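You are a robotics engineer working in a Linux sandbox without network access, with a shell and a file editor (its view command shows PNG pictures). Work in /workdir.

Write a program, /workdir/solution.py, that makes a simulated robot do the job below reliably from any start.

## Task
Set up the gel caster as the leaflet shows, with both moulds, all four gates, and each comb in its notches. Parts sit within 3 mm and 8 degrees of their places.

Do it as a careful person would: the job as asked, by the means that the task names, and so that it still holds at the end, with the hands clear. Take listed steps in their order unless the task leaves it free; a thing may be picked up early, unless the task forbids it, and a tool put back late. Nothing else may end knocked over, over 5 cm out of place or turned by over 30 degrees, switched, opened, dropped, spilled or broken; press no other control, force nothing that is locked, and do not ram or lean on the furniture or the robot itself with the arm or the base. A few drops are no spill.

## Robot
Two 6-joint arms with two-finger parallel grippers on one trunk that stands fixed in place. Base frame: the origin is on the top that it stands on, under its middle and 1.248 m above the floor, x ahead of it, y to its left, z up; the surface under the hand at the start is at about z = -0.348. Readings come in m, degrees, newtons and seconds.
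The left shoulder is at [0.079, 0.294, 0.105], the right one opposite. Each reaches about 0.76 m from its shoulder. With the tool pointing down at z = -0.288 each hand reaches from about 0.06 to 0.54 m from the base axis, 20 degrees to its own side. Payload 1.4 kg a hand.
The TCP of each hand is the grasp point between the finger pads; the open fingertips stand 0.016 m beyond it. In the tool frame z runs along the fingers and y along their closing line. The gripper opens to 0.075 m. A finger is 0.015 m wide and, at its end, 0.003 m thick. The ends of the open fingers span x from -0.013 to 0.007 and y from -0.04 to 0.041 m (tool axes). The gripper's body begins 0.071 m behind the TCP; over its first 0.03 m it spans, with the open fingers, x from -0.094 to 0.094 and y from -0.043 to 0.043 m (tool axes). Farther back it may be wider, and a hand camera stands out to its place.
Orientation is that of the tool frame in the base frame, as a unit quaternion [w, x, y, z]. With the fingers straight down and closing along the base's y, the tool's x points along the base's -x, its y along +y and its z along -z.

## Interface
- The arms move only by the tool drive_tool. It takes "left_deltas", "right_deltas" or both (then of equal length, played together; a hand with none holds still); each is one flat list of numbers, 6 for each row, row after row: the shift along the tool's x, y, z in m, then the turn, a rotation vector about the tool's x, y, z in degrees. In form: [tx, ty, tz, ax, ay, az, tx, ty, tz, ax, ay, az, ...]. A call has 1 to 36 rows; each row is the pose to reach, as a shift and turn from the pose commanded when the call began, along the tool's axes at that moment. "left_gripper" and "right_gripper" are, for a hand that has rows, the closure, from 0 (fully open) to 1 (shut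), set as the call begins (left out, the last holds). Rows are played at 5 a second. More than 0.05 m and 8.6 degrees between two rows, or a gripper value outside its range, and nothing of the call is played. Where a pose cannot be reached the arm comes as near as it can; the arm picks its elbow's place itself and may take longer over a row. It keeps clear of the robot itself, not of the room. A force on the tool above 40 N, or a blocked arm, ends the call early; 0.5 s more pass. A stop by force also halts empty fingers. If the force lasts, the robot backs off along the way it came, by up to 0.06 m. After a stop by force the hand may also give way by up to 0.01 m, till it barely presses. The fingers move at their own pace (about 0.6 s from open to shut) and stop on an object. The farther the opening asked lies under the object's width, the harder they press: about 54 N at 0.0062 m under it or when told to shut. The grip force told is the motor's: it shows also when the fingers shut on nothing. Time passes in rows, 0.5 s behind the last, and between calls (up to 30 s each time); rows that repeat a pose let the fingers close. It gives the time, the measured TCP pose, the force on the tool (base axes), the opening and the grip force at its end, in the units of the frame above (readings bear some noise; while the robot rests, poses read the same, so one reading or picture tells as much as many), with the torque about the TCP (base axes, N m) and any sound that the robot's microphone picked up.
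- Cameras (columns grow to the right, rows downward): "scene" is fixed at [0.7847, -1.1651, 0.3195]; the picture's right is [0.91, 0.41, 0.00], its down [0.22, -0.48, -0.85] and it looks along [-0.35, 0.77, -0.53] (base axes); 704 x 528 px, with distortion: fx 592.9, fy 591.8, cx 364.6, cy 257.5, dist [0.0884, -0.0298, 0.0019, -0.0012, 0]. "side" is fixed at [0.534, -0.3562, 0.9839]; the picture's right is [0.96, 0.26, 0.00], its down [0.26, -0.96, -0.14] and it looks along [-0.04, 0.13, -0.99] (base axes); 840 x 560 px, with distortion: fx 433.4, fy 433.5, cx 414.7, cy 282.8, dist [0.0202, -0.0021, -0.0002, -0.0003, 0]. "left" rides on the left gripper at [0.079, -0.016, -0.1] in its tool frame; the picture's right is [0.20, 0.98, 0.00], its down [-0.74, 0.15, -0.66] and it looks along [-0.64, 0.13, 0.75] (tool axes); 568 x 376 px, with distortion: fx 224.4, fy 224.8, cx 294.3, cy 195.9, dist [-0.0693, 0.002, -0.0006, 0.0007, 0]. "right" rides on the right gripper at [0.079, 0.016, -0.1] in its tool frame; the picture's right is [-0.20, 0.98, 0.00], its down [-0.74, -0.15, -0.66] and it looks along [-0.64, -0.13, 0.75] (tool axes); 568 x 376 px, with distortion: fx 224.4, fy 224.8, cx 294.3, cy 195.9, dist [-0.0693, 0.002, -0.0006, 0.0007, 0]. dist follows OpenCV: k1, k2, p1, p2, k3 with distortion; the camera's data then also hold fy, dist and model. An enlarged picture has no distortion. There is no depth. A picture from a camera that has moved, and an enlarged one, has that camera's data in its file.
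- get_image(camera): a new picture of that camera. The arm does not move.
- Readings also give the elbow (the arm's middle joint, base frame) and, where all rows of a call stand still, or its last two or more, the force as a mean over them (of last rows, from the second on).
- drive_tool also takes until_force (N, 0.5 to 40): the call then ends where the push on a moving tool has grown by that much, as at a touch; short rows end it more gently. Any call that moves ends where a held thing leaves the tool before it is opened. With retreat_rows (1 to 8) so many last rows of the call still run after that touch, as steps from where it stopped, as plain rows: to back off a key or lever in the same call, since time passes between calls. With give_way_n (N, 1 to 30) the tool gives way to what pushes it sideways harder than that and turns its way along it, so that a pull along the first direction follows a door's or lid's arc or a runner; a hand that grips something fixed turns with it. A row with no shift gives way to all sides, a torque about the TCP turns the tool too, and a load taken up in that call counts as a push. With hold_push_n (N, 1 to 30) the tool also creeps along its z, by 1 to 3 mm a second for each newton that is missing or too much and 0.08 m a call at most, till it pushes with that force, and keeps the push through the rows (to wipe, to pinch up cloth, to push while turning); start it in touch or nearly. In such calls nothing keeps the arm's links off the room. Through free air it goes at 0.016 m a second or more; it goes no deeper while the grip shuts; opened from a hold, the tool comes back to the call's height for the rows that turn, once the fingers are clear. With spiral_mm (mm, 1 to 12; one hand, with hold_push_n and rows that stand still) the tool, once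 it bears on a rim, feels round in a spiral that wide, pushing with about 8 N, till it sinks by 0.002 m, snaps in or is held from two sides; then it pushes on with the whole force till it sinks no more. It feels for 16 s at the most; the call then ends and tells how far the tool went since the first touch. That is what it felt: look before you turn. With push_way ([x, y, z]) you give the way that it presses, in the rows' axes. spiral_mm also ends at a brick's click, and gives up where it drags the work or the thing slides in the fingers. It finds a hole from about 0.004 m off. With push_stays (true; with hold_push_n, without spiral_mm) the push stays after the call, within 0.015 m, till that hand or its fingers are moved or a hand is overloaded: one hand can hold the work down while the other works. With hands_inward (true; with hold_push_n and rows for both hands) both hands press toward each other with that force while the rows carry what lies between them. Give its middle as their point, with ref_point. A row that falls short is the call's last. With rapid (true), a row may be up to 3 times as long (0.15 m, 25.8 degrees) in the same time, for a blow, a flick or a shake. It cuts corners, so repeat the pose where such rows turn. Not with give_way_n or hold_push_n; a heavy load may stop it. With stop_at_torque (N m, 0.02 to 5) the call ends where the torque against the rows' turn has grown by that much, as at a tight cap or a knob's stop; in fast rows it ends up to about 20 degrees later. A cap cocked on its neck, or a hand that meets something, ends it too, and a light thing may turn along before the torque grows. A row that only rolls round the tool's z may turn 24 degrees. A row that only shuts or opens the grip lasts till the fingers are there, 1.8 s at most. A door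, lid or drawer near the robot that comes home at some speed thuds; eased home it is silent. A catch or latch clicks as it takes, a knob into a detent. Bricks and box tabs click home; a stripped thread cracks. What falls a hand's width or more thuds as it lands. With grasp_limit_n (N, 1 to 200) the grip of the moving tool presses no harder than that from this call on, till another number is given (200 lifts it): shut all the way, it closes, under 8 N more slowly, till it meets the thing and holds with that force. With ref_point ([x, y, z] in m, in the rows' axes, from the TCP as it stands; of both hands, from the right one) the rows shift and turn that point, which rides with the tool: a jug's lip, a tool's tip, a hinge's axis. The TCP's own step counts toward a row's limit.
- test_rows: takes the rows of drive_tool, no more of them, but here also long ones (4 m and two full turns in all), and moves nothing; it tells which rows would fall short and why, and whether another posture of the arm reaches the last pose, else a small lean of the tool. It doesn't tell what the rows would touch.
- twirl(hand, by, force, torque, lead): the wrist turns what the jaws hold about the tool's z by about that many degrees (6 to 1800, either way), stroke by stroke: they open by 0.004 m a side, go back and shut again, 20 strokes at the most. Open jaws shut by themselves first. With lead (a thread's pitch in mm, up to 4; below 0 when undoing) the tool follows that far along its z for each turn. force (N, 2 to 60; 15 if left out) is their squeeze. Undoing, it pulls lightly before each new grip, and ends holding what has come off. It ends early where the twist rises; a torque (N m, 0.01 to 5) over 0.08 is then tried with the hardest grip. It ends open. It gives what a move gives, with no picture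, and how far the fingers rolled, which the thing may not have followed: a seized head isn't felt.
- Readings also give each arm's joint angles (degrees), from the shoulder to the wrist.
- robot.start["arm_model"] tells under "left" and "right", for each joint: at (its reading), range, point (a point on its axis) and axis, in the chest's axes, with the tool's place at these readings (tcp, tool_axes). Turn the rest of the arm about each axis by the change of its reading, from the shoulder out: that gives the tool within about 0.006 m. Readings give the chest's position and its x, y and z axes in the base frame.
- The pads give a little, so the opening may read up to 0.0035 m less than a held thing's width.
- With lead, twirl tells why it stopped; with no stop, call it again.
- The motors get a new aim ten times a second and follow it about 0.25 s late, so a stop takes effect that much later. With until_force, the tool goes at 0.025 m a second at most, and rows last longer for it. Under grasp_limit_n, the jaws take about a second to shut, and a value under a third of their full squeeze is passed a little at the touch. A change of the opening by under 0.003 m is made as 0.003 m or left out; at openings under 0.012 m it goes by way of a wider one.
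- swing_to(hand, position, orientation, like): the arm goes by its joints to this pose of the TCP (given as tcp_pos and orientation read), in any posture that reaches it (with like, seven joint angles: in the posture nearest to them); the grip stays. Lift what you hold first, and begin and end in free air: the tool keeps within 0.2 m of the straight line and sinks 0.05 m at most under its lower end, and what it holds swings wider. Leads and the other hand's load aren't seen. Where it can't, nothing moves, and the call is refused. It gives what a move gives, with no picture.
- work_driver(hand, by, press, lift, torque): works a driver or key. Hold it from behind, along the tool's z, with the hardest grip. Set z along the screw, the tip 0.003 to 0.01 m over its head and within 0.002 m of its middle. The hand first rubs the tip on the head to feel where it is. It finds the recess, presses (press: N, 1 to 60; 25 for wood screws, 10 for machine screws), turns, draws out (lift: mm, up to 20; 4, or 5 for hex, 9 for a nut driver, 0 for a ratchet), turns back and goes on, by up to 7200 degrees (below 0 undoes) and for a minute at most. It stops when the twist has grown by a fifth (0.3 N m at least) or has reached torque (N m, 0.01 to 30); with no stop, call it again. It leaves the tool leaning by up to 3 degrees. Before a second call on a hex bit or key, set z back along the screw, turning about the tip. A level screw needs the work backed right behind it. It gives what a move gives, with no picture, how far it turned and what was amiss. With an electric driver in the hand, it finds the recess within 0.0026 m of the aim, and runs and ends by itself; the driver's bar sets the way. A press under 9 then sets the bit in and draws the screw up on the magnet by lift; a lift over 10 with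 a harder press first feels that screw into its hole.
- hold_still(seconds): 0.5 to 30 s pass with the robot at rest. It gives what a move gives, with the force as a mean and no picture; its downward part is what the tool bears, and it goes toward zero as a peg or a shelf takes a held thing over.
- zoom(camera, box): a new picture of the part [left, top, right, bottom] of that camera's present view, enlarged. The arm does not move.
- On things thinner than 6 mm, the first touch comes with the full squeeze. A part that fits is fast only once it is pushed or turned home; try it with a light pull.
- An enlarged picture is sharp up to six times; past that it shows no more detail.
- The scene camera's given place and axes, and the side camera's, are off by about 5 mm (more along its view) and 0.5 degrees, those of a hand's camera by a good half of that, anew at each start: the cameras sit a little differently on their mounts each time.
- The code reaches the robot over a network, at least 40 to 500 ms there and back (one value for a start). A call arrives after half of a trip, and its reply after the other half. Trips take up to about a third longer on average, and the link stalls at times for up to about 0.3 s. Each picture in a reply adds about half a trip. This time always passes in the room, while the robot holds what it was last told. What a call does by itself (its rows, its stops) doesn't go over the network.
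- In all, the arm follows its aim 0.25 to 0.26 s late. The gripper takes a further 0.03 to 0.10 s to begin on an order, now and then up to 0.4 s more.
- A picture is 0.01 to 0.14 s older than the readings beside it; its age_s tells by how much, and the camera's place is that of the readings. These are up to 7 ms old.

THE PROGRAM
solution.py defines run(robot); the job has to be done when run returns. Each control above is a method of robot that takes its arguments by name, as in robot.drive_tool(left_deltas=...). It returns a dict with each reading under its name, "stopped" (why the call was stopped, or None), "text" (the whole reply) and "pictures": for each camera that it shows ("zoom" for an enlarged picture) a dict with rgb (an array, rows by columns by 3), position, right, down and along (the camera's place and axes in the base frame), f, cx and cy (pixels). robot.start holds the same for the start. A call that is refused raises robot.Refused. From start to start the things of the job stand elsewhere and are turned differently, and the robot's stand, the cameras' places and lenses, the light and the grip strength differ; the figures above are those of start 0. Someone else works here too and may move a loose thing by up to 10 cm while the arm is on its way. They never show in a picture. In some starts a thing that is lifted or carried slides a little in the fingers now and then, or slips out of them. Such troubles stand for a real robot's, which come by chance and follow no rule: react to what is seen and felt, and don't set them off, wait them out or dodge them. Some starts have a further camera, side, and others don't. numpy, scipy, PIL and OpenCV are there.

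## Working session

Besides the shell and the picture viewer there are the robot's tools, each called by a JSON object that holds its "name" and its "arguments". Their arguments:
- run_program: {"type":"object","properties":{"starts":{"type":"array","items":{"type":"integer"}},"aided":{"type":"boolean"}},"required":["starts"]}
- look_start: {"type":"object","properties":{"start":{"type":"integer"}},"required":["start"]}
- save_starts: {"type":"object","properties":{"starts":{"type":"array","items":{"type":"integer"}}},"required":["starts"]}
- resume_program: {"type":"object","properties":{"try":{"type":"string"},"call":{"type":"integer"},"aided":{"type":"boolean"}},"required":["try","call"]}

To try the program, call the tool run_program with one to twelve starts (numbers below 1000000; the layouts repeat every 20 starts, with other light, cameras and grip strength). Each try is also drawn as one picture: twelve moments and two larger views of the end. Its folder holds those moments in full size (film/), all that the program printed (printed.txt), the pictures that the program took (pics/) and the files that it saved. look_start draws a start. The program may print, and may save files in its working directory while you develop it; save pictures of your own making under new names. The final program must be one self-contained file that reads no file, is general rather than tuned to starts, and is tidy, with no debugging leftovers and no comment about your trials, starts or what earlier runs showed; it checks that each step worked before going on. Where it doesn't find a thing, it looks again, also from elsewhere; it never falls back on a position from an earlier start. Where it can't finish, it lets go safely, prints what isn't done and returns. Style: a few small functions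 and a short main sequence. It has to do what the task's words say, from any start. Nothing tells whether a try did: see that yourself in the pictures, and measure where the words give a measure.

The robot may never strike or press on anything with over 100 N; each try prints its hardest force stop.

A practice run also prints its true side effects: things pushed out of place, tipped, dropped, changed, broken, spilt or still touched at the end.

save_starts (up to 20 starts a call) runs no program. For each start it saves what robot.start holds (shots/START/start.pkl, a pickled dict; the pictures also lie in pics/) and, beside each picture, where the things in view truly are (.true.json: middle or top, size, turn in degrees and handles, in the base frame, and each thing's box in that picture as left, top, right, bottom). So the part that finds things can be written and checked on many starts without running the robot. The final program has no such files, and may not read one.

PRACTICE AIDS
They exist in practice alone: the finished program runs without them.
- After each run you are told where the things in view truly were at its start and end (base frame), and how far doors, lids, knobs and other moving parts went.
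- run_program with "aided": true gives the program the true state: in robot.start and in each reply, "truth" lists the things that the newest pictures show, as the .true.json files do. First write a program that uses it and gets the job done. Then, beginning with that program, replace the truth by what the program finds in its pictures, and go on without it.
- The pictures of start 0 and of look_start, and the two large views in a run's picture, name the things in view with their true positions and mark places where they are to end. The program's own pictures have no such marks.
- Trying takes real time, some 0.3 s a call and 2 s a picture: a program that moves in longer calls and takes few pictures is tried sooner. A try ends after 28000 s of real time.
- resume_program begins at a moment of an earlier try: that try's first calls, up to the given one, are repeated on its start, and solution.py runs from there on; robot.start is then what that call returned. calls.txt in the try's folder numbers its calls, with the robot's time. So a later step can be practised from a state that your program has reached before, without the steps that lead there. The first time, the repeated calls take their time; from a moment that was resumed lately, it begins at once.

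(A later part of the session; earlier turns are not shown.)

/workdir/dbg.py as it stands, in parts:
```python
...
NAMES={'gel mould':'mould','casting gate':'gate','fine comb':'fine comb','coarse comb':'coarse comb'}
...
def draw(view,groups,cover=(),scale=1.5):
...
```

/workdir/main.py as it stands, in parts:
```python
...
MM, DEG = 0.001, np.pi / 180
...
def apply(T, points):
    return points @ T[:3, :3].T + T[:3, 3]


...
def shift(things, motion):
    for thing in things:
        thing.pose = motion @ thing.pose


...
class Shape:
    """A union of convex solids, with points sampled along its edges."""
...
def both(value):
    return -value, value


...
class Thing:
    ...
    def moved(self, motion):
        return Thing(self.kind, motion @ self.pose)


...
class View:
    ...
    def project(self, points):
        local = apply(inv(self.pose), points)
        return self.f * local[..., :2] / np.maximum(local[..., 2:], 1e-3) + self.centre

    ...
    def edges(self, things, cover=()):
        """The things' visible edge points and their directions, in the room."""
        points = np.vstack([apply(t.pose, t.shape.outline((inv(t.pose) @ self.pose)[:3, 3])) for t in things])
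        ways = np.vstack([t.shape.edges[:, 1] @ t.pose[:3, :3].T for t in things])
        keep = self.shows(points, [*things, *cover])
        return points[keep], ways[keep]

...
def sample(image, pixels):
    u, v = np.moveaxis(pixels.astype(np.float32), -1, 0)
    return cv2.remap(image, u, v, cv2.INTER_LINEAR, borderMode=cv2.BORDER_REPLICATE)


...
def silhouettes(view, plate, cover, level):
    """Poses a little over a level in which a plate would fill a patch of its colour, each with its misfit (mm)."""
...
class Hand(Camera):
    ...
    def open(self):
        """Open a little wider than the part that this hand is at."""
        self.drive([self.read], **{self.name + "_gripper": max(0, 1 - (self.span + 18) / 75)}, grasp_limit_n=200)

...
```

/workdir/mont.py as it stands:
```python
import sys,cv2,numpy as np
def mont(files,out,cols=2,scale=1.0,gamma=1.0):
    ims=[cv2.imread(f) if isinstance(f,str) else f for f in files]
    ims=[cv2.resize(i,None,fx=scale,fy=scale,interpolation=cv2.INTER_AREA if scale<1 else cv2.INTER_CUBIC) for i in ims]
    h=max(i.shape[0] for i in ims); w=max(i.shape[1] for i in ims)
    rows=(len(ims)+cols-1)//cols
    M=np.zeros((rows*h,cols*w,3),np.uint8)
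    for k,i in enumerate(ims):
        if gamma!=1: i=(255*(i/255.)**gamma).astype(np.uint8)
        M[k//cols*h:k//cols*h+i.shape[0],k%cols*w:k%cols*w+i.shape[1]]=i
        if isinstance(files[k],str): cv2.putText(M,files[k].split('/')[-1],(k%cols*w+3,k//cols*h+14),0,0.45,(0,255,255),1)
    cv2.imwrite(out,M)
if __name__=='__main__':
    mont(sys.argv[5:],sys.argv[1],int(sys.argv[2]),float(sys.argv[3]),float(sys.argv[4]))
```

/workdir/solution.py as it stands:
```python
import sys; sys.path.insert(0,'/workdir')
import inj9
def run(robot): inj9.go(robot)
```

{"name": "run_program", "arguments": {"starts": [720,722,724,726,728,729,730,731,732,733], "aided": true}}

```text
start 720: the program ran to its end; ended at 554 s after 278 calls; force stops 0; side effects: none; picture: runs/039_start720/film.png
truly, at the start (base frame, m): gel mould middle [0.353, -0.155, -0.329], turned 90.0 degrees; casting gate middle [0.409, -0.28, -0.316], turned 90.0 degrees; coarse comb middle [0.409, 0.36, -0.315], turned 90.0 degrees; casting gate middle [0.365, -0.28, -0.316], turned 90.0 degrees; fine comb middle [0.365, 0.36, -0.315], turned 90.0 degrees; gel mould middle [0.353, 0.235, -0.329], turned 90.0 degrees; casting gate middle [0.321, -0.28, -0.316], turned 90.0 degrees; fine comb middle [0.277, 0.36, -0.315], turned 90.0 degrees; casting gate middle [0.277, -0.28, -0.316], turned 90.0 degrees; coarse comb middle [0.321, 0.36, -0.315], turned 90.0 degrees; foil cap middle [0.035, -0.225, -0.182], turned -85.0 degrees
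truly, at the end (base frame, m): gel mould middle [0.353, -0.017, -0.315], turned 90.0 degrees; casting gate middle [0.406, -0.016, -0.31], turned 90.0 degrees; coarse comb middle [0.409, 0.36, -0.315], turned 90.0 degrees; casting gate middle [0.299, -0.016, -0.31], turned 90.0 degrees; fine comb middle [0.372, -0.014, -0.31], turned -143.0 degrees; gel mould middle [0.353, 0.097, -0.315], turned 90.0 degrees; casting gate middle [0.299, 0.096, -0.31], turned 90.0 degrees; fine comb middle [0.277, 0.36, -0.315], turned 90.0 degrees; casting gate middle [0.367, -0.181, -0.341], turned -84.0 degrees; coarse comb middle [0.335, 0.03, -0.285], turned 90.0 degrees; foil cap middle [0.035, -0.225, -0.182], turned -85.0 degrees; remote control middle [-0.02, -0.515, 0.01], turned -98.0 degrees; comb holder middle [0.344, 0.36, -0.328], turned 90.0 degrees; gate holder middle [0.344, -0.28, -0.334], turned 90.0 degrees
truly, parts that move: film box flap turns from 0 (shut) to 120 (open) degrees: 16 at the start, 16 to 16 on the way, 16 at the end
Stopped: collected.
Not in place: fine comb, coarse comb
notes []
looks 92 min score 0.68 median 0.74 real 934 cpu 167

start 722: the program ran to its end; ended at 619 s after 321 calls; force stops 0; side effects: none; picture: runs/039_start722/film.png
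truly, at the start (base frame, m): gel mould middle [0.353, -0.105, -0.329], turned 90.0 degrees; casting gate middle [0.409, -0.23, -0.316], turned 90.0 degrees; coarse comb middle [0.409, 0.41, -0.315], turned 90.0 degrees; casting gate middle [0.365, -0.23, -0.316], turned 90.0 degrees; fine comb middle [0.365, 0.41, -0.315], turned 90.0 degrees; gel mould middle [0.353, 0.285, -0.329], turned 90.0 degrees; casting gate middle [0.321, -0.23, -0.316], turned 90.0 degrees; fine comb middle [0.277, 0.41, -0.315], turned 90.0 degrees; casting gate middle [0.277, -0.23, -0.316], turned 90.0 degrees; coarse comb middle [0.321, 0.41, -0.315], turned 90.0 degrees; foil cap middle [0.035, -0.175, -0.182], turned -85.0 degrees
truly, at the end (base frame, m): gel mould middle [0.353, 0.034, -0.315], turned 90.0 degrees; casting gate middle [0.407, 0.147, -0.31], turned 90.0 degrees; coarse comb middle [0.156, 0.186, -0.339], turned 166.0 degrees; casting gate middle [0.406, 0.033, -0.31], turned 90.0 degrees; fine comb middle [0.367, 0.156, -0.282], turned 91.0 degrees; gel mould middle [0.353, 0.146, -0.315], turned 90.0 degrees; casting gate middle [0.3, 0.034, -0.31], turned 90.0 degrees; fine comb middle [0.276, 0.41, -0.315], turned 90.0 degrees; casting gate middle [0.268, 0.054, -0.335], turned 90.0 degrees; coarse comb middle [0.32, 0.41, -0.315], turned 90.0 degrees; foil cap middle [0.035, -0.175, -0.182], turned -85.0 degrees; remote control middle [-0.02, -0.465, 0.01], turned -98.0 degrees; comb holder middle [0.342, 0.41, -0.328], turned 90.0 degrees; gate holder middle [0.341, -0.23, -0.334], turned 90.0 degrees
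truly, parts that move: film box flap turns from 0 (shut) to 120 (open) degrees: 16 at the start, 16 to 16 on the way, 16 at the end; rear unit fourth drawer slides from 0 (shut) to 300 (open) mm: 0 at the start, 0 to 0 on the way, 0 at the end
Stopped: collected.
Not in place: fine comb, coarse comb
notes ['#32 find mould']
looks 103 min score 0.57 median 0.75 real 1021 cpu 185

start 724: the program ran to its end; ended at 676 s after 330 calls; force stops 0; side effects: none; picture: runs/039_start724/film.png
truly, at the start (base frame, m): gel mould middle [0.297, 0.105, 0.019], turned -90.0 degrees; casting gate middle [0.241, 0.23, 0.032], turned -90.0 degrees; coarse comb middle [0.241, -0.41, 0.033], turned -90.0 degrees; casting gate middle [0.285, 0.23, 0.032], turned -90.0 degrees; fine comb middle [0.285, -0.41, 0.033], turned -90.0 degrees; gel mould middle [0.297, -0.285, 0.019], turned -90.0 degrees; casting gate middle [0.329, 0.23, 0.032], turned -90.0 degrees; fine comb middle [0.373, -0.41, 0.033], turned -90.0 degrees; casting gate middle [0.373, 0.23, 0.032], turned -90.0 degrees; coarse comb middle [0.329, -0.41, 0.033], turned -90.0 degrees; gate holder middle [0.307, 0.23, 0.014], turned -90.0 degrees; comb holder middle [0.307, -0.41, 0.02], turned -90.0 degrees; gel caster middle [0.288, -0.09, 0.023], turned -90.0 degrees; gel kit tray middle [0.307, -0.09, 0.006], turned -90.0 degrees; leaflet middle [0.26, 0.607, 0.133], turned -68.0 degrees; foil cap middle [0.615, 0.175, 0.166], turned 95.0 degrees
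truly, at the end (base frame, m): gel mould middle [0.297, -0.034, 0.033], turned -90.0 degrees; casting gate middle [0.35, -0.033, 0.038], turned -90.0 degrees; coarse comb middle [0.243, -0.409, 0.033], turned -91.0 degrees; casting gate middle [0.243, -0.146, 0.038], turned -90.0 degrees; fine comb middle [0.328, -0.147, 0.046], turned -90.0 degrees; gel mould middle [0.297, -0.147, 0.033], turned -90.0 degrees; casting gate middle [0.308, 0.133, 0.007], turned -94.0 degrees; fine comb middle [0.296, -0.083, 0.054], turned -88.0 degrees; casting gate middle [0.35, -0.147, 0.038], turned -90.0 degrees; coarse comb middle [0.345, -0.353, 0.024], turned 103.0 degrees; comb holder middle [0.309, -0.41, 0.02], turned -91.0 degrees; gate holder middle [0.313, 0.23, 0.014], turned -90.0 degrees; foil cap middle [0.615, 0.175, 0.166], turned 95.0 degrees; conical flask middle [0.615, 0.175, 0.088], turned 95.0 degrees; gel caster middle [0.288, -0.09, 0.023], turned -90.0 degrees; gel kit tray middle [0.307, -0.09, 0.006], turned -90.0 degrees
truly, parts that move: film box flap turns from 0 (shut) to 120 (open) degrees: 16 at the start, 16 to 16 on the way, 16 at the end
Stopped: collected.
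Not in place: coarse comb
notes []
looks 110 min score 0.69 median 0.76 real 1036 cpu 176

start 726: the program ran to its end; ended at 605 s after 338 calls; force stops 0; side effects: none; picture: runs/039_start726/film.png
truly, at the start (base frame, m): gel mould middle [0.353, -0.255, -0.329], turned 90.0 degrees; casting gate middle [0.409, -0.38, -0.316], turned 90.0 degrees; coarse comb middle [0.409, 0.26, -0.315], turned 90.0 degrees; casting gate middle [0.365, -0.38, -0.316], turned 90.0 degrees; fine comb middle [0.365, 0.26, -0.315], turned 90.0 degrees; gel mould middle [0.353, 0.135, -0.329], turned 90.0 degrees; casting gate middle [0.321, -0.38, -0.316], turned 90.0 degrees; fine comb middle [0.277, 0.26, -0.315], turned 90.0 degrees; casting gate middle [0.277, -0.38, -0.316], turned 90.0 degrees; coarse comb middle [0.321, 0.26, -0.315], turned 90.0 degrees; foil cap middle [0.035, -0.325, -0.182], turned -85.0 degrees
truly, at the end (base frame, m): gel mould middle [0.353, -0.116, -0.315], turned 90.0 degrees; casting gate middle [0.406, -0.117, -0.31], turned 90.0 degrees; coarse comb middle [0.353, -0.005, -0.302], turned 90.0 degrees; casting gate middle [0.407, -0.004, -0.31], turned 90.0 degrees; fine comb middle [0.378, 0.141, -0.341], turned 90.0 degrees; gel mould middle [0.353, -0.005, -0.315], turned 90.0 degrees; casting gate middle [0.299, -0.116, -0.31], turned 90.0 degrees; fine comb middle [0.353, -0.117, -0.302], turned 90.0 degrees; casting gate middle [0.331, -0.11, -0.307], turned -90.0 degrees; coarse comb middle [0.279, -0.154, -0.322], turned 87.0 degrees; foil cap middle [0.035, -0.325, -0.182], turned -85.0 degrees; remote control middle [-0.02, -0.615, 0.01], turned -98.0 degrees; comb holder middle [0.342, 0.26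, -0.328], turned 90.0 degrees; gate holder middle [0.344, -0.38, -0.334], turned 90.0 degrees
truly, parts that move: film box flap turns from 0 (shut) to 120 (open) degrees: 16 at the start, 16 to 16 on the way, 16 at the end
Stopped: collected.
The gel caster is set up.
notes []
looks 115 min score 0.66 median 0.74 real 1029 cpu 191

start 728: the program ran to its end; ended at 559 s after 306 calls; force stops 0; side effects: none; picture: runs/039_start728/film.png
truly, at the start (base frame, m): gel mould middle [0.403, -0.205, -0.329], turned 90.0 degrees; casting gate middle [0.459, -0.33, -0.316], turned 90.0 degrees; coarse comb middle [0.459, 0.31, -0.315], turned 90.0 degrees; casting gate middle [0.415, -0.33, -0.316], turned 90.0 degrees; fine comb middle [0.415, 0.31, -0.315], turned 90.0 degrees; gel mould middle [0.403, 0.185, -0.329], turned 90.0 degrees; casting gate middle [0.371, -0.33, -0.316], turned 90.0 degrees; fine comb middle [0.327, 0.31, -0.315], turned 90.0 degrees; casting gate middle [0.327, -0.33, -0.316], turned 90.0 degrees; coarse comb middle [0.371, 0.31, -0.315], turned 90.0 degrees; foil cap middle [0.085, -0.275, -0.182], turned -85.0 degrees; film box flap middle [0.006, 0.182, -0.211], turned to 16.0 degrees (shut 0.0, open 120.0)
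truly, at the end (base frame, m): gel mould middle [0.403, -0.066, -0.315], turned 90.0 degrees; casting gate middle [0.457, -0.066, -0.31], turned 90.0 degrees; coarse comb middle [0.416, 0.199, -0.321], turned -90.0 degrees; casting gate middle [0.529, 0.029, -0.335], turned 158.0 degrees; fine comb middle [0.414, 0.31, -0.315], turned 90.0 degrees; gel mould middle [0.403, 0.045, -0.315], turned 90.0 degrees; casting gate middle [0.349, -0.067, -0.31], turned 90.0 degrees; fine comb middle [0.364, 0.21, -0.321], turned -88.0 degrees; casting gate middle [0.35, 0.046, -0.31], turned 90.0 degrees; coarse comb middle [0.371, -0.067, -0.302], turned 90.0 degrees; foil cap middle [0.085, -0.275, -0.182], turned -85.0 degrees; remote control middle [0.03, -0.565, 0.01], turned -98.0 degrees; comb holder middle [0.392, 0.31, -0.328], turned 90.0 degrees; gate holder middle [0.393, -0.33, -0.334], turned 90.0 degrees
truly, parts that move: film box flap turns from 0 (shut) to 120 (open) degrees: 16 at the start, 16 to 16 on the way, 16 at the end; spray bottle trigger turns from 0 (shut) to 22 (open) degrees: -0 at the start, -0 to -0 on the way, -0 at the end; rear unit fourth drawer slides from 0 (shut) to 300 (open) mm: 0 at the start, 0 to 0 on the way, 0 at the end
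Stopped: collected.
Not in place: fine comb
notes []
looks 103 min score 0.69 median 0.75 real 946 cpu 164

start 729: the program ran to its end; ended at 603 s after 303 calls; force stops 0; side effects: none; picture: runs/039_start729/film.png
truly, at the start (base frame, m): gel mould middle [0.297, 0.205, 0.019], turned -90.0 degrees; casting gate middle [0.241, 0.33, 0.032], turned -90.0 degrees; coarse comb middle [0.241, -0.31, 0.033], turned -90.0 degrees; casting gate middle [0.285, 0.33, 0.032], turned -90.0 degrees; fine comb middle [0.285, -0.31, 0.033], turned -90.0 degrees; gel mould middle [0.297, -0.185, 0.019], turned -90.0 degrees; casting gate middle [0.329, 0.33, 0.032], turned -90.0 degrees; fine comb middle [0.373, -0.31, 0.033], turned -90.0 degrees; casting gate middle [0.373, 0.33, 0.032], turned -90.0 degrees; coarse comb middle [0.329, -0.31, 0.033], turned -90.0 degrees; comb holder middle [0.307, -0.31, 0.02], turned -90.0 degrees; gate holder middle [0.307, 0.33, 0.014], turned -90.0 degrees; foil cap middle [0.615, 0.275, 0.166], turned 95.0 degrees; gel caster middle [0.288, 0.01, 0.023], turned -90.0 degrees; gel kit tray middle [0.307, 0.01, 0.006], turned -90.0 degrees; conical flask middle [0.615, 0.275, 0.088], turned 95.0 degrees
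truly, at the end (base frame, m): gel mould middle [0.297, 0.066, 0.033], turned -90.0 degrees; casting gate middle [0.373, 0.13, 0.014], turned -39.0 degrees; coarse comb middle [0.262, -0.102, 0.046], turned 93.0 degrees; casting gate middle [0.244, 0.067, 0.038], turned -89.0 degrees; fine comb middle [0.288, -0.31, 0.033], turned -91.0 degrees; gel mould middle [0.297, -0.046, 0.033], turned -90.0 degrees; casting gate middle [0.243, -0.045, 0.038], turned -90.0 degrees; fine comb middle [0.314, 0.015, 0.054], turned -91.0 degrees; casting gate middle [0.35, -0.045, 0.038], turned -90.0 degrees; coarse comb middle [0.329, 0.067, 0.046], turned -90.0 degrees; comb holder middle [0.309, -0.31, 0.02], turned -91.0 degrees; gate holder middle [0.312, 0.33, 0.014], turned -90.0 degrees; foil cap middle [0.615, 0.275, 0.166], turned 95.0 degrees; conical flask middle [0.615, 0.275, 0.088], turned 95.0 degrees; gel caster middle [0.288, 0.01, 0.023], turned -90.0 degrees; gel kit tray middle [0.307, 0.01, 0.006], turned -90.0 degrees
truly, parts that move: film box flap turns from 0 (shut) to 120 (open) degrees: 16 at the start, 16 to 16 on the way, 16 at the end; rear unit fourth drawer slides from 0 (shut) to 300 (open) mm: 0 at the start, 0 to 0 on the way, 0 at the end
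Stopped: collected.
Not in place: fine comb
notes []
looks 102 min score 0.71 median 0.77 real 963 cpu 154

start 730: the program ran to its end; ended at 712 s after 310 calls; force stops 0; side effects: none; picture: runs/039_start730/film.png
truly, at the start (base frame, m): gel mould middle [0.353, -0.155, -0.329], turned 90.0 degrees; casting gate middle [0.409, -0.28, -0.316], turned 90.0 degrees; coarse comb middle [0.409, 0.36, -0.315], turned 90.0 degrees; casting gate middle [0.365, -0.28, -0.316], turned 90.0 degrees; fine comb middle [0.365, 0.36, -0.315], turned 90.0 degrees; gel mould middle [0.353, 0.235, -0.329], turned 90.0 degrees; casting gate middle [0.321, -0.28, -0.316], turned 90.0 degrees; fine comb middle [0.277, 0.36, -0.315], turned 90.0 degrees; casting gate middle [0.277, -0.28, -0.316], turned 90.0 degrees; coarse comb middle [0.321, 0.36, -0.315], turned 90.0 degrees; foil cap middle [0.035, -0.225, -0.182], turned -85.0 degrees
truly, at the end (base frame, m): gel mould middle [0.353, -0.016, -0.315], turned 90.0 degrees; casting gate middle [0.437, -0.129, -0.341], turned 87.0 degrees; coarse comb middle [0.387, 0.244, -0.321], turned 90.0 degrees; casting gate middle [0.299, -0.017, -0.31], turned 90.0 degrees; fine comb middle [0.411, 0.18, -0.341], turned 10.0 degrees; gel mould middle [0.353, 0.096, -0.315], turned 90.0 degrees; casting gate middle [0.3, 0.096, -0.31], turned 90.0 degrees; fine comb middle [0.276, 0.36, -0.315], turned 90.0 degrees; casting gate middle [0.407, 0.097, -0.31], turned 90.0 degrees; coarse comb middle [0.321, -0.016, -0.302], turned 90.0 degrees; comb holder middle [0.341, 0.36, -0.328], turned 90.0 degrees; remote control middle [-0.02, -0.515, 0.01], turned -98.0 degrees; gate holder middle [0.346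, -0.281, -0.334], turned 90.0 degrees
truly, parts that move: film box flap turns from 0 (shut) to 120 (open) degrees: 16 at the start, 16 to 16 on the way, 16 at the end
Stopped: collected.
Not in place: fine comb
notes ['refined caster 0.56>0.64', 'refined caster 0.61>0.67', 'refined caster 0.67>0.70', 'refined caster 0.66>0.77']
looks 104 min score 0.57 median 0.75 real 1059 cpu 178

start 731: the program ran to its end; ended at 600 s after 337 calls; force stops 0; side effects: none; picture: runs/039_start731/film.png
truly, at the start (base frame, m): gel mould middle [0.403, -0.155, -0.329], turned 90.0 degrees; casting gate middle [0.459, -0.28, -0.316], turned 90.0 degrees; coarse comb middle [0.459, 0.36, -0.315], turned 90.0 degrees; casting gate middle [0.415, -0.28, -0.316], turned 90.0 degrees; fine comb middle [0.415, 0.36, -0.315], turned 90.0 degrees; gel mould middle [0.403, 0.235, -0.329], turned 90.0 degrees; casting gate middle [0.371, -0.28, -0.316], turned 90.0 degrees; fine comb middle [0.327, 0.36, -0.315], turned 90.0 degrees; casting gate middle [0.327, -0.28, -0.316], turned 90.0 degrees; coarse comb middle [0.371, 0.36, -0.315], turned 90.0 degrees; foil cap middle [0.085, -0.225, -0.182], turned -85.0 degrees
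truly, at the end (base frame, m): gel mould middle [0.403, -0.016, -0.315], turned 90.0 degrees; casting gate middle [0.456, 0.096, -0.31], turned 90.0 degrees; coarse comb middle [0.43, 0.206, -0.321], turned 90.0 degrees; casting gate middle [0.364, -0.108, -0.327], turned 92.0 degrees; fine comb middle [0.411, -0.007, -0.284], turned 90.0 degrees; gel mould middle [0.403, 0.096, -0.315], turned 90.0 degrees; casting gate middle [0.457, -0.015, -0.31], turned 90.0 degrees; fine comb middle [0.326, 0.36, -0.315], turned 90.0 degrees; casting gate middle [0.35, 0.096, -0.31], turned 90.0 degrees; coarse comb middle [0.371, -0.016, -0.302], turned 90.0 degrees; foil cap middle [0.085, -0.225, -0.182], turned -85.0 degrees; remote control power key middle [0.049, -0.506, 0.021], slid to -0.0 (shut 0.0, open 0.001); remote control up key middle [0.032, -0.503, 0.021], slid to -0.0 (shut 0.0, open 0.001); remote control fan key middle [0.046, -0.529, 0.021], slid to -0.0 (shut 0.0, open 0.001); remote control swing key middle [0.03, -0.515, 0.021], slid to -0.0 (shut 0.0, open 0.001); remote control middle [0.03, -0.515, 0.01], turned -98.0 degrees
truly, parts that move: remote control power key slides from 0 (shut) to 1 (open) mm: -0 at the start, -0 to -0 on the way, -0 at the end; remote control up key slides from 0 (shut) to 1 (open) mm: -0 at the start, -0 to -0 on the way, -0 at the end; remote control fan key slides from 0 (shut) to 1 (open) mm: -0 at the start, -0 to -0 on the way, -0 at the end; remote control swing key slides from 0 (shut) to 1 (open) mm: -0 at the start, -0 to -0 on the way, -0 at the end; rear unit fourth drawer slides from 0 (shut) to 300 (open) mm: 0 at the start, 0 to 0 on the way, 0 at the end; film box flap turns from 0 (shut) to 120 (open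) degrees: 16 at the start, 16 to 16 on the way, 16 at the end
Stopped: collected.
Not in place: fine comb
notes []
looks 114 min score 0.69 median 0.76 real 1020 cpu 187

start 732: the program ran to its end; ended at 753 s after 377 calls; force stops 0; side effects: none; picture: runs/039_start732/film.png
truly, at the start (base frame, m): gel mould middle [0.353, -0.155, -0.329], turned 90.0 degrees; casting gate middle [0.409, -0.28, -0.316], turned 90.0 degrees; coarse comb middle [0.409, 0.36, -0.315], turned 90.0 degrees; casting gate middle [0.365, -0.28, -0.316], turned 90.0 degrees; fine comb middle [0.365, 0.36, -0.315], turned 90.0 degrees; gel mould middle [0.353, 0.235, -0.329], turned 90.0 degrees; casting gate middle [0.321, -0.28, -0.316], turned 90.0 degrees; fine comb middle [0.277, 0.36, -0.315], turned 90.0 degrees; casting gate middle [0.277, -0.28, -0.316], turned 90.0 degrees; coarse comb middle [0.321, 0.36, -0.315], turned 90.0 degrees; foil cap middle [0.035, -0.225, -0.182], turned -85.0 degrees
truly, at the end (base frame, m): gel mould middle [0.353, -0.017, -0.315], turned 90.0 degrees; casting gate middle [0.407, -0.017, -0.304], turned 90.0 degrees; coarse comb middle [0.402, 0.175, -0.341], turned -179.0 degrees; casting gate middle [0.3, -0.016, -0.31], turned 90.0 degrees; fine comb middle [0.337, 0.275, -0.341], turned -101.0 degrees; gel mould middle [0.353, 0.095, -0.315], turned 90.0 degrees; casting gate middle [0.3, 0.097, -0.31], turned 90.0 degrees; fine comb middle [0.354, -0.016, -0.302], turned 90.0 degrees; casting gate middle [0.419, -0.021, -0.325], turned 173.0 degrees; coarse comb middle [0.322, -0.016, -0.302], turned 90.0 degrees; foil cap middle [0.035, -0.225, -0.182], turned -85.0 degrees; remote control middle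 [-0.02, -0.515, 0.01], turned -98.0 degrees; comb holder middle [0.341, 0.36, -0.328], turned 90.0 degrees; gate holder middle [0.346, -0.28, -0.334], turned 89.0 degrees
truly, parts that move: film box flap turns from 0 (shut) to 120 (open) degrees: 16 at the start, 16 to 16 on the way, 16 at the end; rear unit fourth drawer slides from 0 (shut) to 300 (open) mm: 0 at the start, 0 to 0 on the way, 0 at the end
Stopped: collected.
The gel caster is set up.
notes ['refined caster 0.67>0.74', 'refined caster 0.68>0.74', 'refined caster 0.65>0.73']
looks 130 min score 0.65 median 0.74 real 1142 cpu 206

start 733: the program ran to its end; ended at 741 s after 350 calls; force stops 0; side effects: none; picture: runs/039_start733/film.png
truly, at the start (base frame, m): gel mould middle [0.353, -0.155, -0.329], turned 90.0 degrees; casting gate middle [0.409, -0.28, -0.316], turned 90.0 degrees; coarse comb middle [0.409, 0.36, -0.315], turned 90.0 degrees; casting gate middle [0.365, -0.28, -0.316], turned 90.0 degrees; fine comb middle [0.365, 0.36, -0.315], turned 90.0 degrees; gel mould middle [0.353, 0.235, -0.329], turned 90.0 degrees; casting gate middle [0.321, -0.28, -0.316], turned 90.0 degrees; fine comb middle [0.277, 0.36, -0.315], turned 90.0 degrees; casting gate middle [0.277, -0.28, -0.316], turned 90.0 degrees; coarse comb middle [0.321, 0.36, -0.315], turned 90.0 degrees; foil cap middle [0.035, -0.225, -0.182], turned -85.0 degrees
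truly, at the end (base frame, m): gel mould middle [0.353, -0.016, -0.315], turned 90.0 degrees; casting gate middle [0.406, -0.017, -0.31], turned 90.0 degrees; coarse comb middle [0.378, 0.154, -0.301], turned -81.0 degrees; casting gate middle [0.299, -0.017, -0.31], turned 90.0 degrees; fine comb middle [0.353, -0.016, -0.302], turned 90.0 degrees; gel mould middle [0.353, 0.095, -0.315], turned 90.0 degrees; casting gate middle [0.294, -0.158, -0.341], turned 92.0 degrees; fine comb middle [0.321, 0.106, -0.291], turned 91.0 degrees; casting gate middle [0.407, 0.097, -0.31], turned 90.0 degrees; coarse comb middle [0.322, -0.016, -0.302], turned 90.0 degrees; foil cap middle [0.035, -0.225, -0.182], turned -85.0 degrees; remote control middle [-0.02, -0.515, 0.01], turned -98.0 degrees; comb holder middle [0.339, 0.36, -0.328], turned 90.0 degrees; gate holder middle [0.343, -0.28, -0.334], turned 90.0 degrees
truly, parts that move: film box flap turns from 0 (shut) to 120 (open) degrees: 16 at the start, 16 to 16 on the way, 16 at the end
Stopped: collected.
The gel caster is set up.
notes []
looks 121 min score 0.67 median 0.76 real 1108 cpu 181
```

```bash
cd /workdir && cp main_v9.py solution.py && cat > g.py <<'EOF'
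import glob,pickle,main as m
from main import *
import dbg
def load():
    out=[]
    for f in sorted(glob.glob('runs/039_*/G*.pkl')):
        d=pickle.load(open(f,'rb')); d['name']=f[14:17]+f[-5]
        known=[T for k,T in d['shots'][0]['things'] if k==d['kind']]
        tr=[t for t in d['truth'] if dbg.NAMES.get(t['name'])==d['kind']]
        t=max(tr,key=lambda t:min([norm(np.array(t['centre'])-apply(T,np.array([0,0,.017 if d['kind']=='gate' else .0055]))) for T in known]))
        d['true']=t; out.append(d)
    return out
def things(l): return [Thing(k,T) for k,T in l]
def crop(view,P,groups=(),r=70,scale=1):
    img=dbg.draw(view,groups,(),scale) if groups else cv2.resize((255*(view.rgb[:,:,::-1]/255.)**.7).astype(np.uint8),None,fx=scale,fy=scale)
    u,v=view.project(np.array(P))*scale; return cv2.getRectSubPix(img,(int(2*r*scale),int(1.6*r*scale)),(float(u),float(v)))
EOF
cat > t60.py <<'EOF'
from g import *
from mont import mont
ims=[]
for d in load():
    print(d['name'],d['kind'][0],len(d['shots']),'tilt',d['true']['tilt'],d['shots'][0]['near'][0][0],[round(s['score'],2) for s in d['shots']].__repr__().replace('np.float64',''),'off %.0f'%(norm(np.array(d['true']['centre'])[:2]-d['last'][:2,3])/MM))
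    for s in (d['shots'][0],d['shots'][1]):
        im=crop(s['view'],d['true']['centre'],r=75); cv2.putText(im,d['name'],(2,12),0,.4,(0,255,255)); ims.append(im)
mont(ims,'v/a.png',10)
EOF
python t60.py | tr -d '()'
```

```text
7201 g 7 tilt 90 caster [0.75, 0.77, 0.74, 0.72, 0.73, 0.74, 0.76] off 98
7202 f 7 tilt 68 caster [0.73, 0.74, 0.71, 0.75, 0.72, 0.73, 0.75] off 95
7203 c 7 tilt 45 caster [0.71, 0.7, 0.7, 0.68, 0.7, 0.69, 0.71] off 27
7221 g 7 tilt 63 caster [0.73, 0.74, 0.75, 0.72, 0.75, 0.75, 0.73] off 25
7222 c 7 tilt 90 caster [0.73, 0.73, 0.76, 0.74, 0.73, 0.74, 0.74] off 209
7223 f 7 tilt 48 caster [0.71, 0.69, 0.75, 0.74, 0.72, 0.72, 0.73] off 7
7241 g 7 tilt 90 gate rack [0.77, 0.79, 0.75, 0.77, 0.78, 0.75, 0.77] off 16
7242 c 7 tilt 85 comb rack [0.77, 0.75, 0.76, 0.7, 0.75, 0.77, 0.73] off 51
7243 f 6 tilt 33 caster [0.76, 0.75, 0.75, 0.76, 0.76, 0.74] off 12
7261 g 7 tilt 84 caster [0.73, 0.73, 0.7, 0.7, 0.71, 0.71, 0.7] off 53
7262 c 5 tilt 156 caster [0.71, 0.7, 0.71, 0.67, 0.68] off 71
7263 f 7 tilt 90 comb rack [0.78, 0.77, 0.78, 0.77, 0.77, 0.76, 0.78] off 51
7281 g 3 tilt 86 caster [0.75, 0.76, 0.76] off 80
7282 f 7 tilt 180 caster [0.74, 0.74, 0.75, 0.71, 0.72, 0.77, 0.69] off 94
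7283 c 7 tilt 180 caster [0.75, 0.74, 0.77, 0.73, 0.73, 0.75, 0.73] off 95
7291 g 7 tilt 119 caster [0.79, 0.77, 0.78, 0.79, 0.78, 0.78, 0.78] off 51
7292 f 2 tilt 0 caster [0.72, 0.71] off 1
7293 c 7 tilt 134 comb rack [0.77, 0.77, 0.76, 0.78, 0.75, 0.78, 0.78] off 79
7301 g 7 tilt 90 caster [0.75, 0.74, 0.69, 0.73, 0.84, 0.57, 0.69] off 27
7302 f 7 tilt 90 caster [0.76, 0.75, 0.76, 0.73, 0.73, 0.76, 0.75] off 51
7303 c 7 tilt 0 comb rack [0.78, 0.77, 0.79, 0.79, 0.79, 0.78, 0.78] off 5
7311 g 7 tilt 1 caster [0.76, 0.78, 0.78, 0.73, 0.77, 0.77, 0.78] off 10
7312 f 7 tilt 37 caster [0.72, 0.7, 0.74, 0.72, 0.75, 0.75, 0.72] off 13
7313 c 7 tilt 0 caster [0.73, 0.73, 0.75, 0.72, 0.72, 0.73, 0.74] off 26
7321 g 5 tilt 89 caster [0.73, 0.72, 0.71, 0.72, 0.74] off 63
7322 c 7 tilt 90 caster [0.72, 0.73, 0.73, 0.76, 0.73, 0.74, 0.7] off 40
7323 f 7 tilt 90 caster [0.74, 0.74, 0.75, 0.74, 0.73, 0.74, 0.7] off 137
7331 g 7 tilt 90 gate rack [0.77, 0.75, 0.78, 0.77, 0.75, 0.78, 0.74] off 24
7332 c 7 tilt 129 caster [0.71, 0.71, 0.73, 0.76, 0.73, 0.7, 0.76] off 67
7333 f 7 tilt 46 caster [0.73, 0.74, 0.74, 0.72, 0.72, 0.75, 0.74] off 5
```

View /workdir/v/a.png

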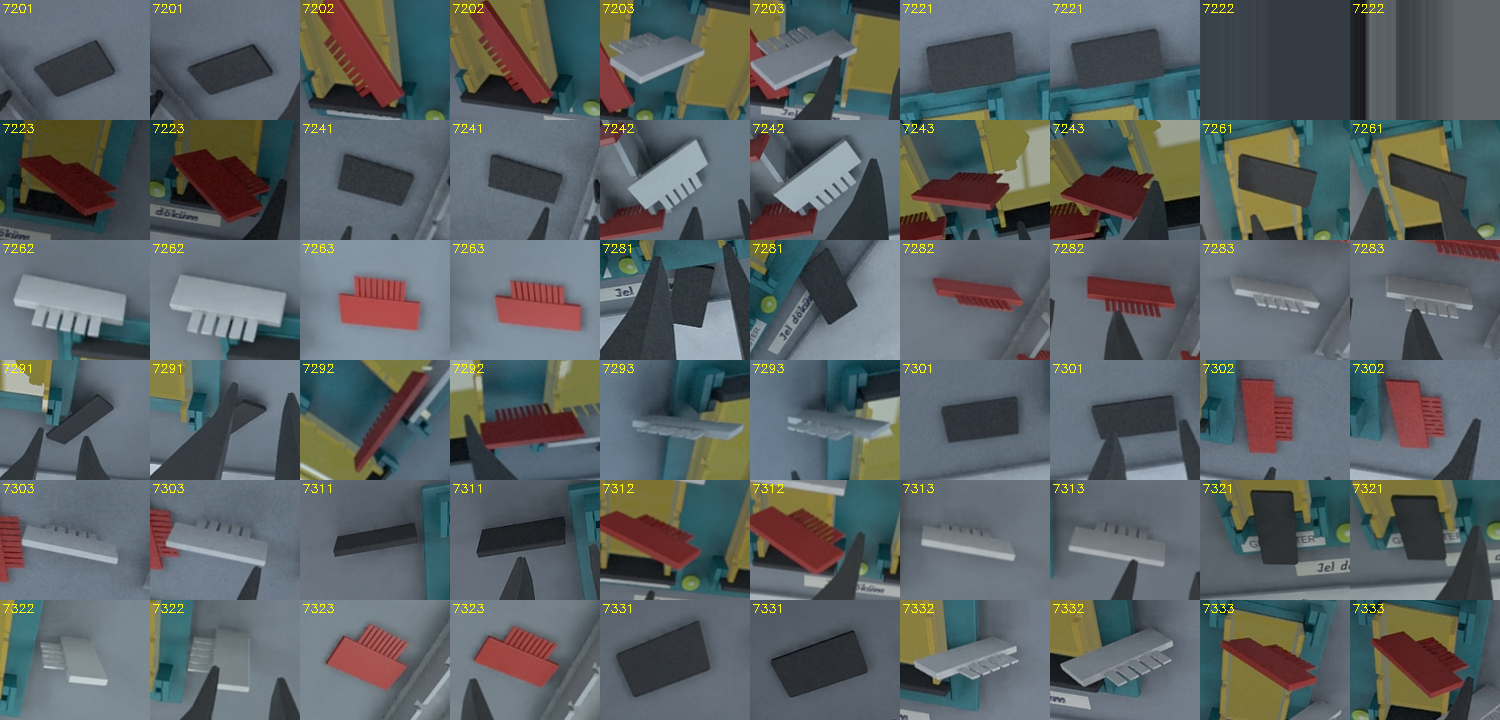

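```bash
cd /workdir && cat > t61.py <<'EOF'
from g import *
from mont import mont
import sys, time
from multiprocessing import Pool
def cands(view,plate,cover,level):
    fits=[]
    for T,misfit in m.silhouettes(view,plate,cover,level):
        g=Thing(plate.kind,T); motion,score=fit(view,[g],cover,g.middle,[8]*6); shift([g],motion)
        if view.has(g,cover): fits.append((g.pose,score-0.06*misfit))
    return fits
def one(d):
    plate=Thing(d['kind'],d['last']); B=d['shots'][0]['near'][0][1]; out=[]
    for s in d['shots']:
        s['view'].pose=B@inv(s['near'][0][1])@s['view'].pose
        out.append(cands(s['view'],plate,things(s['cover']),d['level']))
    return out
def centre(d,T): return apply(T,np.array([0,0,.017 if d['kind']=='gate' else .0055]))
def right(d,T):
    tilt=np.degrees(np.arccos(T[2,2])); tt=d['true']['tilt']
    dt=abs(tilt-tt) if d['kind']!='gate' else min(abs(tilt-tt),abs(180-tilt-tt))
    e=(centre(d,T)-d['true']['centre'])/MM
    return norm(e[:2])<28 and abs(e[2])<12 and dt<14
if __name__=='__main__':
    D=load(); t=time.time()
    with Pool(2) as p: R=p.map(one,D)
    pickle.dump(R,open('v/cands.pkl','wb'))
    for d,r in zip(D,R):
        print(d['name'],d['kind'][0],' '.join('%2.0f/%2.0f(%d)'%(100*max([s for T,s in c if right(d,T)],default=0),100*max([s for T,s in c if not right(d,T)],default=0),len(c)) for c in r))
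    print(time.time()-t)
EOF
OMP_NUM_THREADS=1 python t61.py
```

```text
7201 g 80/75(48) 77/53(36) 81/ 0(24) 79/63(25) 81/ 0(36)  0/55(18) 80/60(36)
7202 f 76/49(36) 76/67(36) 76/55(36)  0/78(24) 77/70(36)  0/ 0(0)  0/ 0(0)
7203 c 72/60(60)  0/ 0(0) 74/78(128) 75/82(123) 74/72(83)  0/ 0(0) 81/81(120)
7221 g 75/75(60) 76/70(36) 76/72(84) 75/77(116)  0/71(108) 74/74(59) 76/75(163)
7222 c  0/ 0(0)  0/ 0(0)  0/79(48)  0/81(58)  0/76(36)  0/ 0(0)  0/76(48)
7223 f 72/59(36)  0/ 0(0) 76/76(36) 70/79(84) 70/60(36)  0/ 0(0) 75/74(36)
7241 g 81/80(97) 80/76(117) 81/81(105) 82/82(116) 81/79(97) 79/71(88) 82/81(122)
7242 c 71/82(137)  0/81(45) 79/77(67) 74/74(114) 79/82(102)  0/82(66) 81/80(108)
7243 f 76/71(72)  0/ 0(0) 80/80(72) 73/72(72) 75/74(36)  0/ 0(0)
7261 g 74/77(135)  0/60(61) 77/75(198) 78/78(147) 76/73(129) 75/70(114) 76/74(189)
7262 c 74/59(48) 76/64(48)  0/81(58) 77/68(48)  0/72(63)
7263 f 77/74(60) 78/64(60) 78/79(60) 77/76(60) 77/76(84)  0/ 0(0) 79/78(60)
7281 g  0/ 0(0) 76/62(47)  0/ 0(0)
7282 f 69/70(120)  0/72(48) 75/78(120) 73/78(60)  0/ 0(0) 72/66(108) 67/77(120)
7283 c 66/77(84)  0/75(36) 72/82(144)  0/81(62)  0/82(24)  0/70(24) 81/82(120)
7291 g  0/69(104)  0/72(74)  0/69(85)  0/66(47)  0/77(64)  0/64(60)  0/72(98)
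7292 f 71/60(36)  0/ 0(0)
7293 c  0/71(76)  0/75(54) 77/79(82)  0/75(72)  0/61(54)  0/55(36)  0/81(193)
7301 g 80/77(48)  0/43(14) 83/83(48) 81/80(108)  0/82(69)  0/62(2) 82/81(37)
7302 f 79/ 0(60) 74/64(60) 80/ 0(60) 79/80(108) 79/74(60)  0/ 0(0) 79/79(60)
7303 c 78/83(88)  0/73(23) 82/83(116) 76/83(84)  0/83(60) 77/83(134) 83/83(118)
7311 g 78/75(150)  0/68(33)  0/66(127)  0/75(89) 77/73(53) 80/70(118)  0/72(131)
7312 f 74/49(36)  0/ 0(0) 71/70(36) 70/66(36) 74/71(36)  0/ 0(0) 75/74(36)
7313 c 77/83(90)  0/76(89) 81/82(149) 80/83(73) 76/82(108)  0/76(36)  0/83(145)
7321 g 78/68(31)  0/ 0(0) 81/59(24) 79/76(74)  0/56(11)
7322 c  0/72(23)  0/75(24)  0/75(64)  0/78(34)  0/82(36)  0/ 0(0) 79/75(36)
7323 f 79/67(60) 77/68(60) 80/73(72)  0/ 0(0)  0/73(36) 77/73(60) 80/76(96)
7331 g 83/82(104) 80/72(113)  0/77(42) 83/83(82)  0/63(1) 81/76(80) 83/74(107)
7332 c 61/73(41) 51/74(57) 74/76(94)  0/53(13) 72/83(72)  0/77(63) 77/81(131)
7333 f 77/70(72)  0/70(36) 78/78(72) 74/74(36) 76/63(36)  0/75(36) 77/74(72)
244.39554142951965
```

```bash
cd /workdir && cat > t62.py <<'EOF'
from t61 import *
def alike(a,b,mm,deg):
    return norm((a.middle-b.middle)[:3,3])<mm*MM and abs(np.diag(inv(a.pose)@b.pose)).min()>np.cos(deg*DEG)
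def one(a):
    d,r=a; B=d['shots'][0]['near'][0][1]; rows=[]
    for s in d['shots']: s['view'].pose=B@inv(s['near'][0][1])@s['view'].pose
    others=[Thing(k,T) for k,T in d['shots'][0]['things'] if k==d['kind']]
    for i,c in enumerate(r):
        kept=[]
        for T,sc in sorted(c,key=lambda a:-a[1]):
            g=Thing(d['kind'],T)
            if sc<.62 or any(alike(g,k,4,5) and (d['kind']=='gate' or (inv(k.pose)@T)[2,2]>0) for k in kept): continue
            kept.append(g); ev=[]
            for s in d['shots']:
                cover=things(s['cover']); v=s['view']
                mo,score=fit(v,[g],cover,g.middle,[3]*3+[2]*3); e=gap(g.middle,mo@g.middle); sight=gap(g.middle,v.pose)[:3]
                ev.append((score,norm(e[:3]),norm(e[3:]),v.has(g.moved(mo),cover),abs(sight[1])/norm(sight),len(v.edges([g],cover)[0])/max(1,len(v.edges([g])[0]))))
            rows.append(dict(i=i,T=T,sc=sc,ev=np.array(ev,float),known=any(alike(g,k,35,18) for k in others),right=right(d,T)))
    return rows
if __name__=='__main__':
    D=load(); t=time.time()
    with Pool(2) as p: R=p.map(one,list(zip(D,pickle.load(open('v/cands.pkl','rb')))))
    pickle.dump(R,open('v/ev.pkl','wb')); print(time.time()-t,[len(r) for r in R])
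EOF
OMP_NUM_THREADS=1 python t62.py
cat > t63.py <<'EOF'
from t61 import *
D=load(); R=pickle.load(open('v/ev.pkl','rb')); ims=[]
def sup(r,use):
    e=r['ev'][use]; own=r['ev'][r['i']][0]-r['sc']
    return (np.maximum(0,e[:,0]-(e[:,1]+e[:,2])/200-0.55)*e[:,3]).sum()-own
for d,rows in zip(D,R):
    line=d['name']+' '+d['kind'][0]
    n=len(d['shots'])
    for use in ([0,2,3],[2,3,6],list(range(n))):
        use=[u for u in use if u<n] if n>3 else list(range(n))
        c=[r for r in rows if r['i'] in use and not r['known']]
        line+='   %3.0f/%3.0f'%(100*max([sup(r,use) for r in c if r['right']],default=0),100*max([sup(r,use) for r in c if not r['right']],default=0))
    print(line)
    best=max(c,key=lambda r:sup(r,use)); B=d['shots'][0]['near'][0][1]; s=d['shots'][best['i']]; s['view'].pose=B@inv(s['near'][0][1])@s['view'].pose
    im=crop(s['view'],centre(d,best['T']),[[],[Thing(d['kind'],best['T'])]],r=75); cv2.putText(im,d['name']+' '+str(best['right'])[0],(2,12),0,.4,(0,255,255)); ims.append(im)
mont(ims,'v/a.png',10)
EOF
python t63.py
```

```text
253.04392743110657 [17, 31, 136, 102, 95, 60, 122, 124, 24, 103, 32, 50, 3, 174, 208, 68, 2, 112, 62, 71, 224, 122, 24, 261, 39, 130, 48, 79, 197, 57]
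7201 g    76/ 32    77/  7   177/ 55
7202 f    46/ 22    44/ 22   138/104
7203 c    63/ 59    69/ 68   165/163
7221 g    72/ 64    68/ 54   175/151
7222 c     0/ 49     0/ 65     0/122
7223 f    56/ 55    55/ 54   138/137
7241 g    82/ 77    84/ 79   184/168
7242 c    63/ 44    71/ 61   162/120
7243 f    74/ 69    49/ 46   144/135
7261 g    69/ 43    70/ 48   152/103
7262 c    45/ 38    22/ 25    67/ 58
7263 f    69/ 64    70/ 71   159/138
7281 g    49/  0    49/  0    49/  0
7282 f    53/ 50    51/ 49   131/128
7283 c    51/ 63    58/ 74   134/109
7291 g     0/ 26     0/ 33     0/ 37
7292 f    40/  0    40/  0    40/  0
7293 c    48/ 51    60/ 66    70/140
7301 g    82/ 78    83/ 81   139/127
7302 f    75/ 60    74/ 66   172/145
7303 c    75/ 77    81/ 81   178/179
7311 g    75/ 53     0/ 38   179/133
7312 f    54/ 51    54/ 52   143/138
7313 c    71/ 76    78/ 77   170/170
7321 g    76/ 42    52/ 34   125/ 42
7322 c     0/ 65    57/ 60   122/113
7323 f    74/ 34    77/ 10   177/147
7331 g    83/ 81    82/ 77   190/173
7332 c    33/ 69    42/ 57   121/129
7333 f    65/ 66    64/ 64   161/161
```

View /workdir/v/a.png

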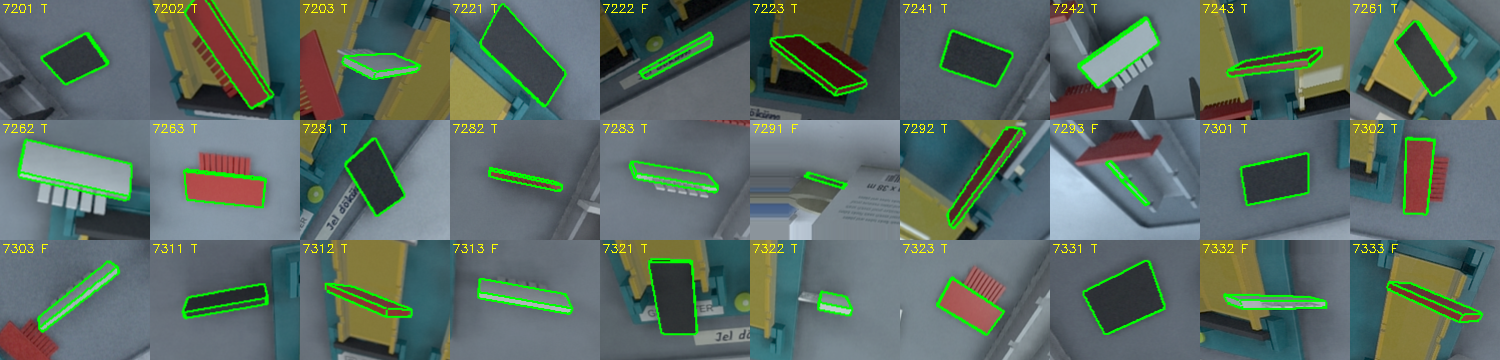

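```bash
cd /workdir && cat > t64.py <<'EOF'
from t61 import *
D=load(); R=pickle.load(open('v/ev.pkl','rb')); ims=[]
for d,rows in zip(D,R):
    if d['name'] not in ('7242','7262','7263','7323','7302','7313'): continue
    best=max((r for r in rows if r['right']),key=lambda r:r['sc']+.2*r['ev'][r['i']][4]); B=d['shots'][0]['near'][0][1]; s=d['shots'][best['i']]; v=s['view']; v.pose=B@inv(s['near'][0][1])@v.pose
    X,Z=np.meshgrid(np.arange(-40,40,.2),np.arange(32,-22,-.2)); P=apply(best['T'],np.stack([X,0*X,Z],-1)*MM)
    im=sample(v.rgb[:,:,::-1].copy(),v.project(P)); im=(255*(im/255.)**.6).astype(np.uint8)
    for x in range(-30,31,10): cv2.line(im,(int((x+40)*5),255),(int((x+40)*5),270),(0,255,255))
    for z in (0,-10,-16): cv2.line(im,(60,int((32-z)*5)),(85,int((32-z)*5)),(0,255,255))
    ims.append(im)
    t=(np.log(im[190:225].astype(float)+8)[...,::-1]@TINTS[d['kind']]).mean(0); g=np.gradient(t); x=X[0]
    from scipy.signal import find_peaks
    print(d['name'],d['kind'][0],x[find_peaks(g,height=g.max()*.3,distance=15)[0]],x[find_peaks(-g,height=g.max()*.3,distance=15)[0]])
mont(ims,'v/a.png',3,.8)
EOF
python t64.py
```

```text
7242 c [-22.0 -13.0 -3.8 5.2 14.4 31.0] [-14.4 -5.2 3.8 13.0 22.2 35.8]
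7262 c [-22.4 -13.2 -4.2 5.2 14.6] [-14.2 -5.0 3.8 12.8 21.8]
7263 f [-20.8 -16.0 -11.4 -6.4 -0.8 4.4 9.6 14.8 20.0] [-15.4 -10.0 -4.6 0.6 5.8 11.0 16.2 21.2 24.4]
7302 f [-22.4 -19.0 -13.4 -6.4 1.2 12.0 16.6] [-17.4 -12.8 -7.6 2.6 12.6 18.0 22.6]
7313 c [-21.8 -13.0 -3.4 6.2 15.0] [-13.8 -5.0 4.0 13.4]
7323 f [-22.2 -17.4 -12.4 -7.2 -2.2 3.0 8.2 13.2 18.2] [-16.2 -11.2 -6.2 -1.0 4.2 9.2 14.4 19.4 24.0]
```

View /workdir/v/a.png

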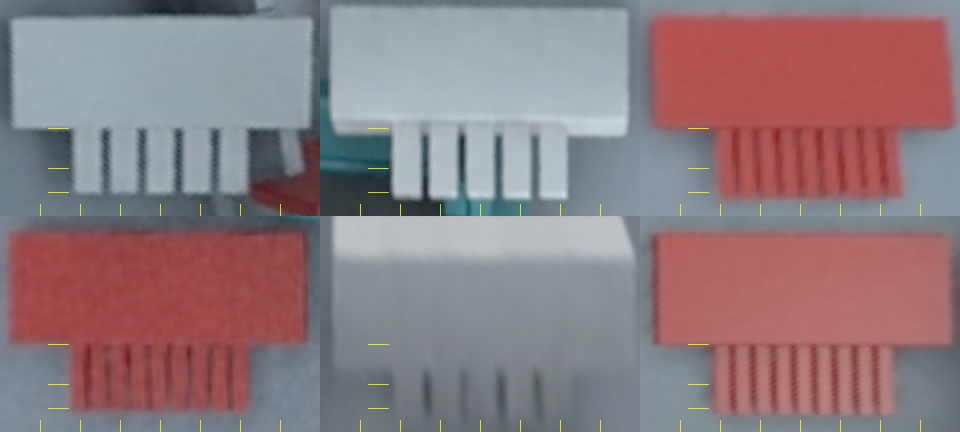

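```bash
cd /workdir && cat > t65.py <<'EOF'
from t62 import *
SHAPES['teeth']=Shape([box(both(22),both(0.8),(-16.2,3))],0.7)
m.TEETH=np.array(box(both(21.5),(0,),(-16.2,)))*MM
def whole(p): return [p]+[Thing('teeth',p.pose)]*('comb' in p.kind)
def one(d):
    plate=Thing(d['kind'],d['last']); B=d['shots'][0]['near'][0][1]; rows=[]
    for s in d['shots']: s['view'].pose=B@inv(s['near'][0][1])@s['view'].pose
    others=[Thing(k,T) for k,T in d['shots'][0]['things'] if k==d['kind']]
    for i,s0 in enumerate(d['shots']):
        view,cover0=s0['view'],things(s0['cover']); kept=[]; tried=[]
        for T,misfit in sorted(m.silhouettes(view,plate,cover0,d['level']),key=lambda a:a[1]):
            g=Thing(plate.kind,T)
            if any(norm(gap(t,T))<8 for t in tried): continue
            tried.append(T)
            mo,sc=fit(view,whole(g),cover0,g.middle,[8]*6); shift([g],mo)
            if sc<.6 or not view.has(g,cover0) or any(alike(g,k,4,5) and (d['kind']=='gate' or (inv(k.pose)@g.pose)[2,2]>0) for k in kept): continue
            kept.append(g); ev=[]
            if any(alike(g,k,35,18) for k in others): continue
            for s in d['shots']:
                cover=things(s['cover']); v=s['view']
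                mo,score=fit(v,whole(g),cover,g.middle,[3]*3+[2]*3); e=gap(g.middle,mo@g.middle); sight=gap(g.middle,v.pose)[:3]
                ev.append((score,norm(e[:3]),norm(e[3:]),v.has(g.moved(mo),cover),abs(sight[1])/norm(sight)))
            rows.append(dict(i=i,T=g.pose,sc=sc-.06*misfit,misfit=misfit,ev=np.array(ev,float),known=False,right=right(d,g.pose)))
    return rows
if __name__=='__main__':
    D=load(); t=time.time()
    with Pool(2) as p: R=p.map(one,D)
    pickle.dump(R,open('v/ev.pkl','wb')); print(time.time()-t,[len(r) for r in R])
EOF
OMP_NUM_THREADS=1 python t65.py; python t63.py
```

```text
Still running in the background as job /tmp/bash_jobs.1000/f756ba011875 (pid 8724).
```

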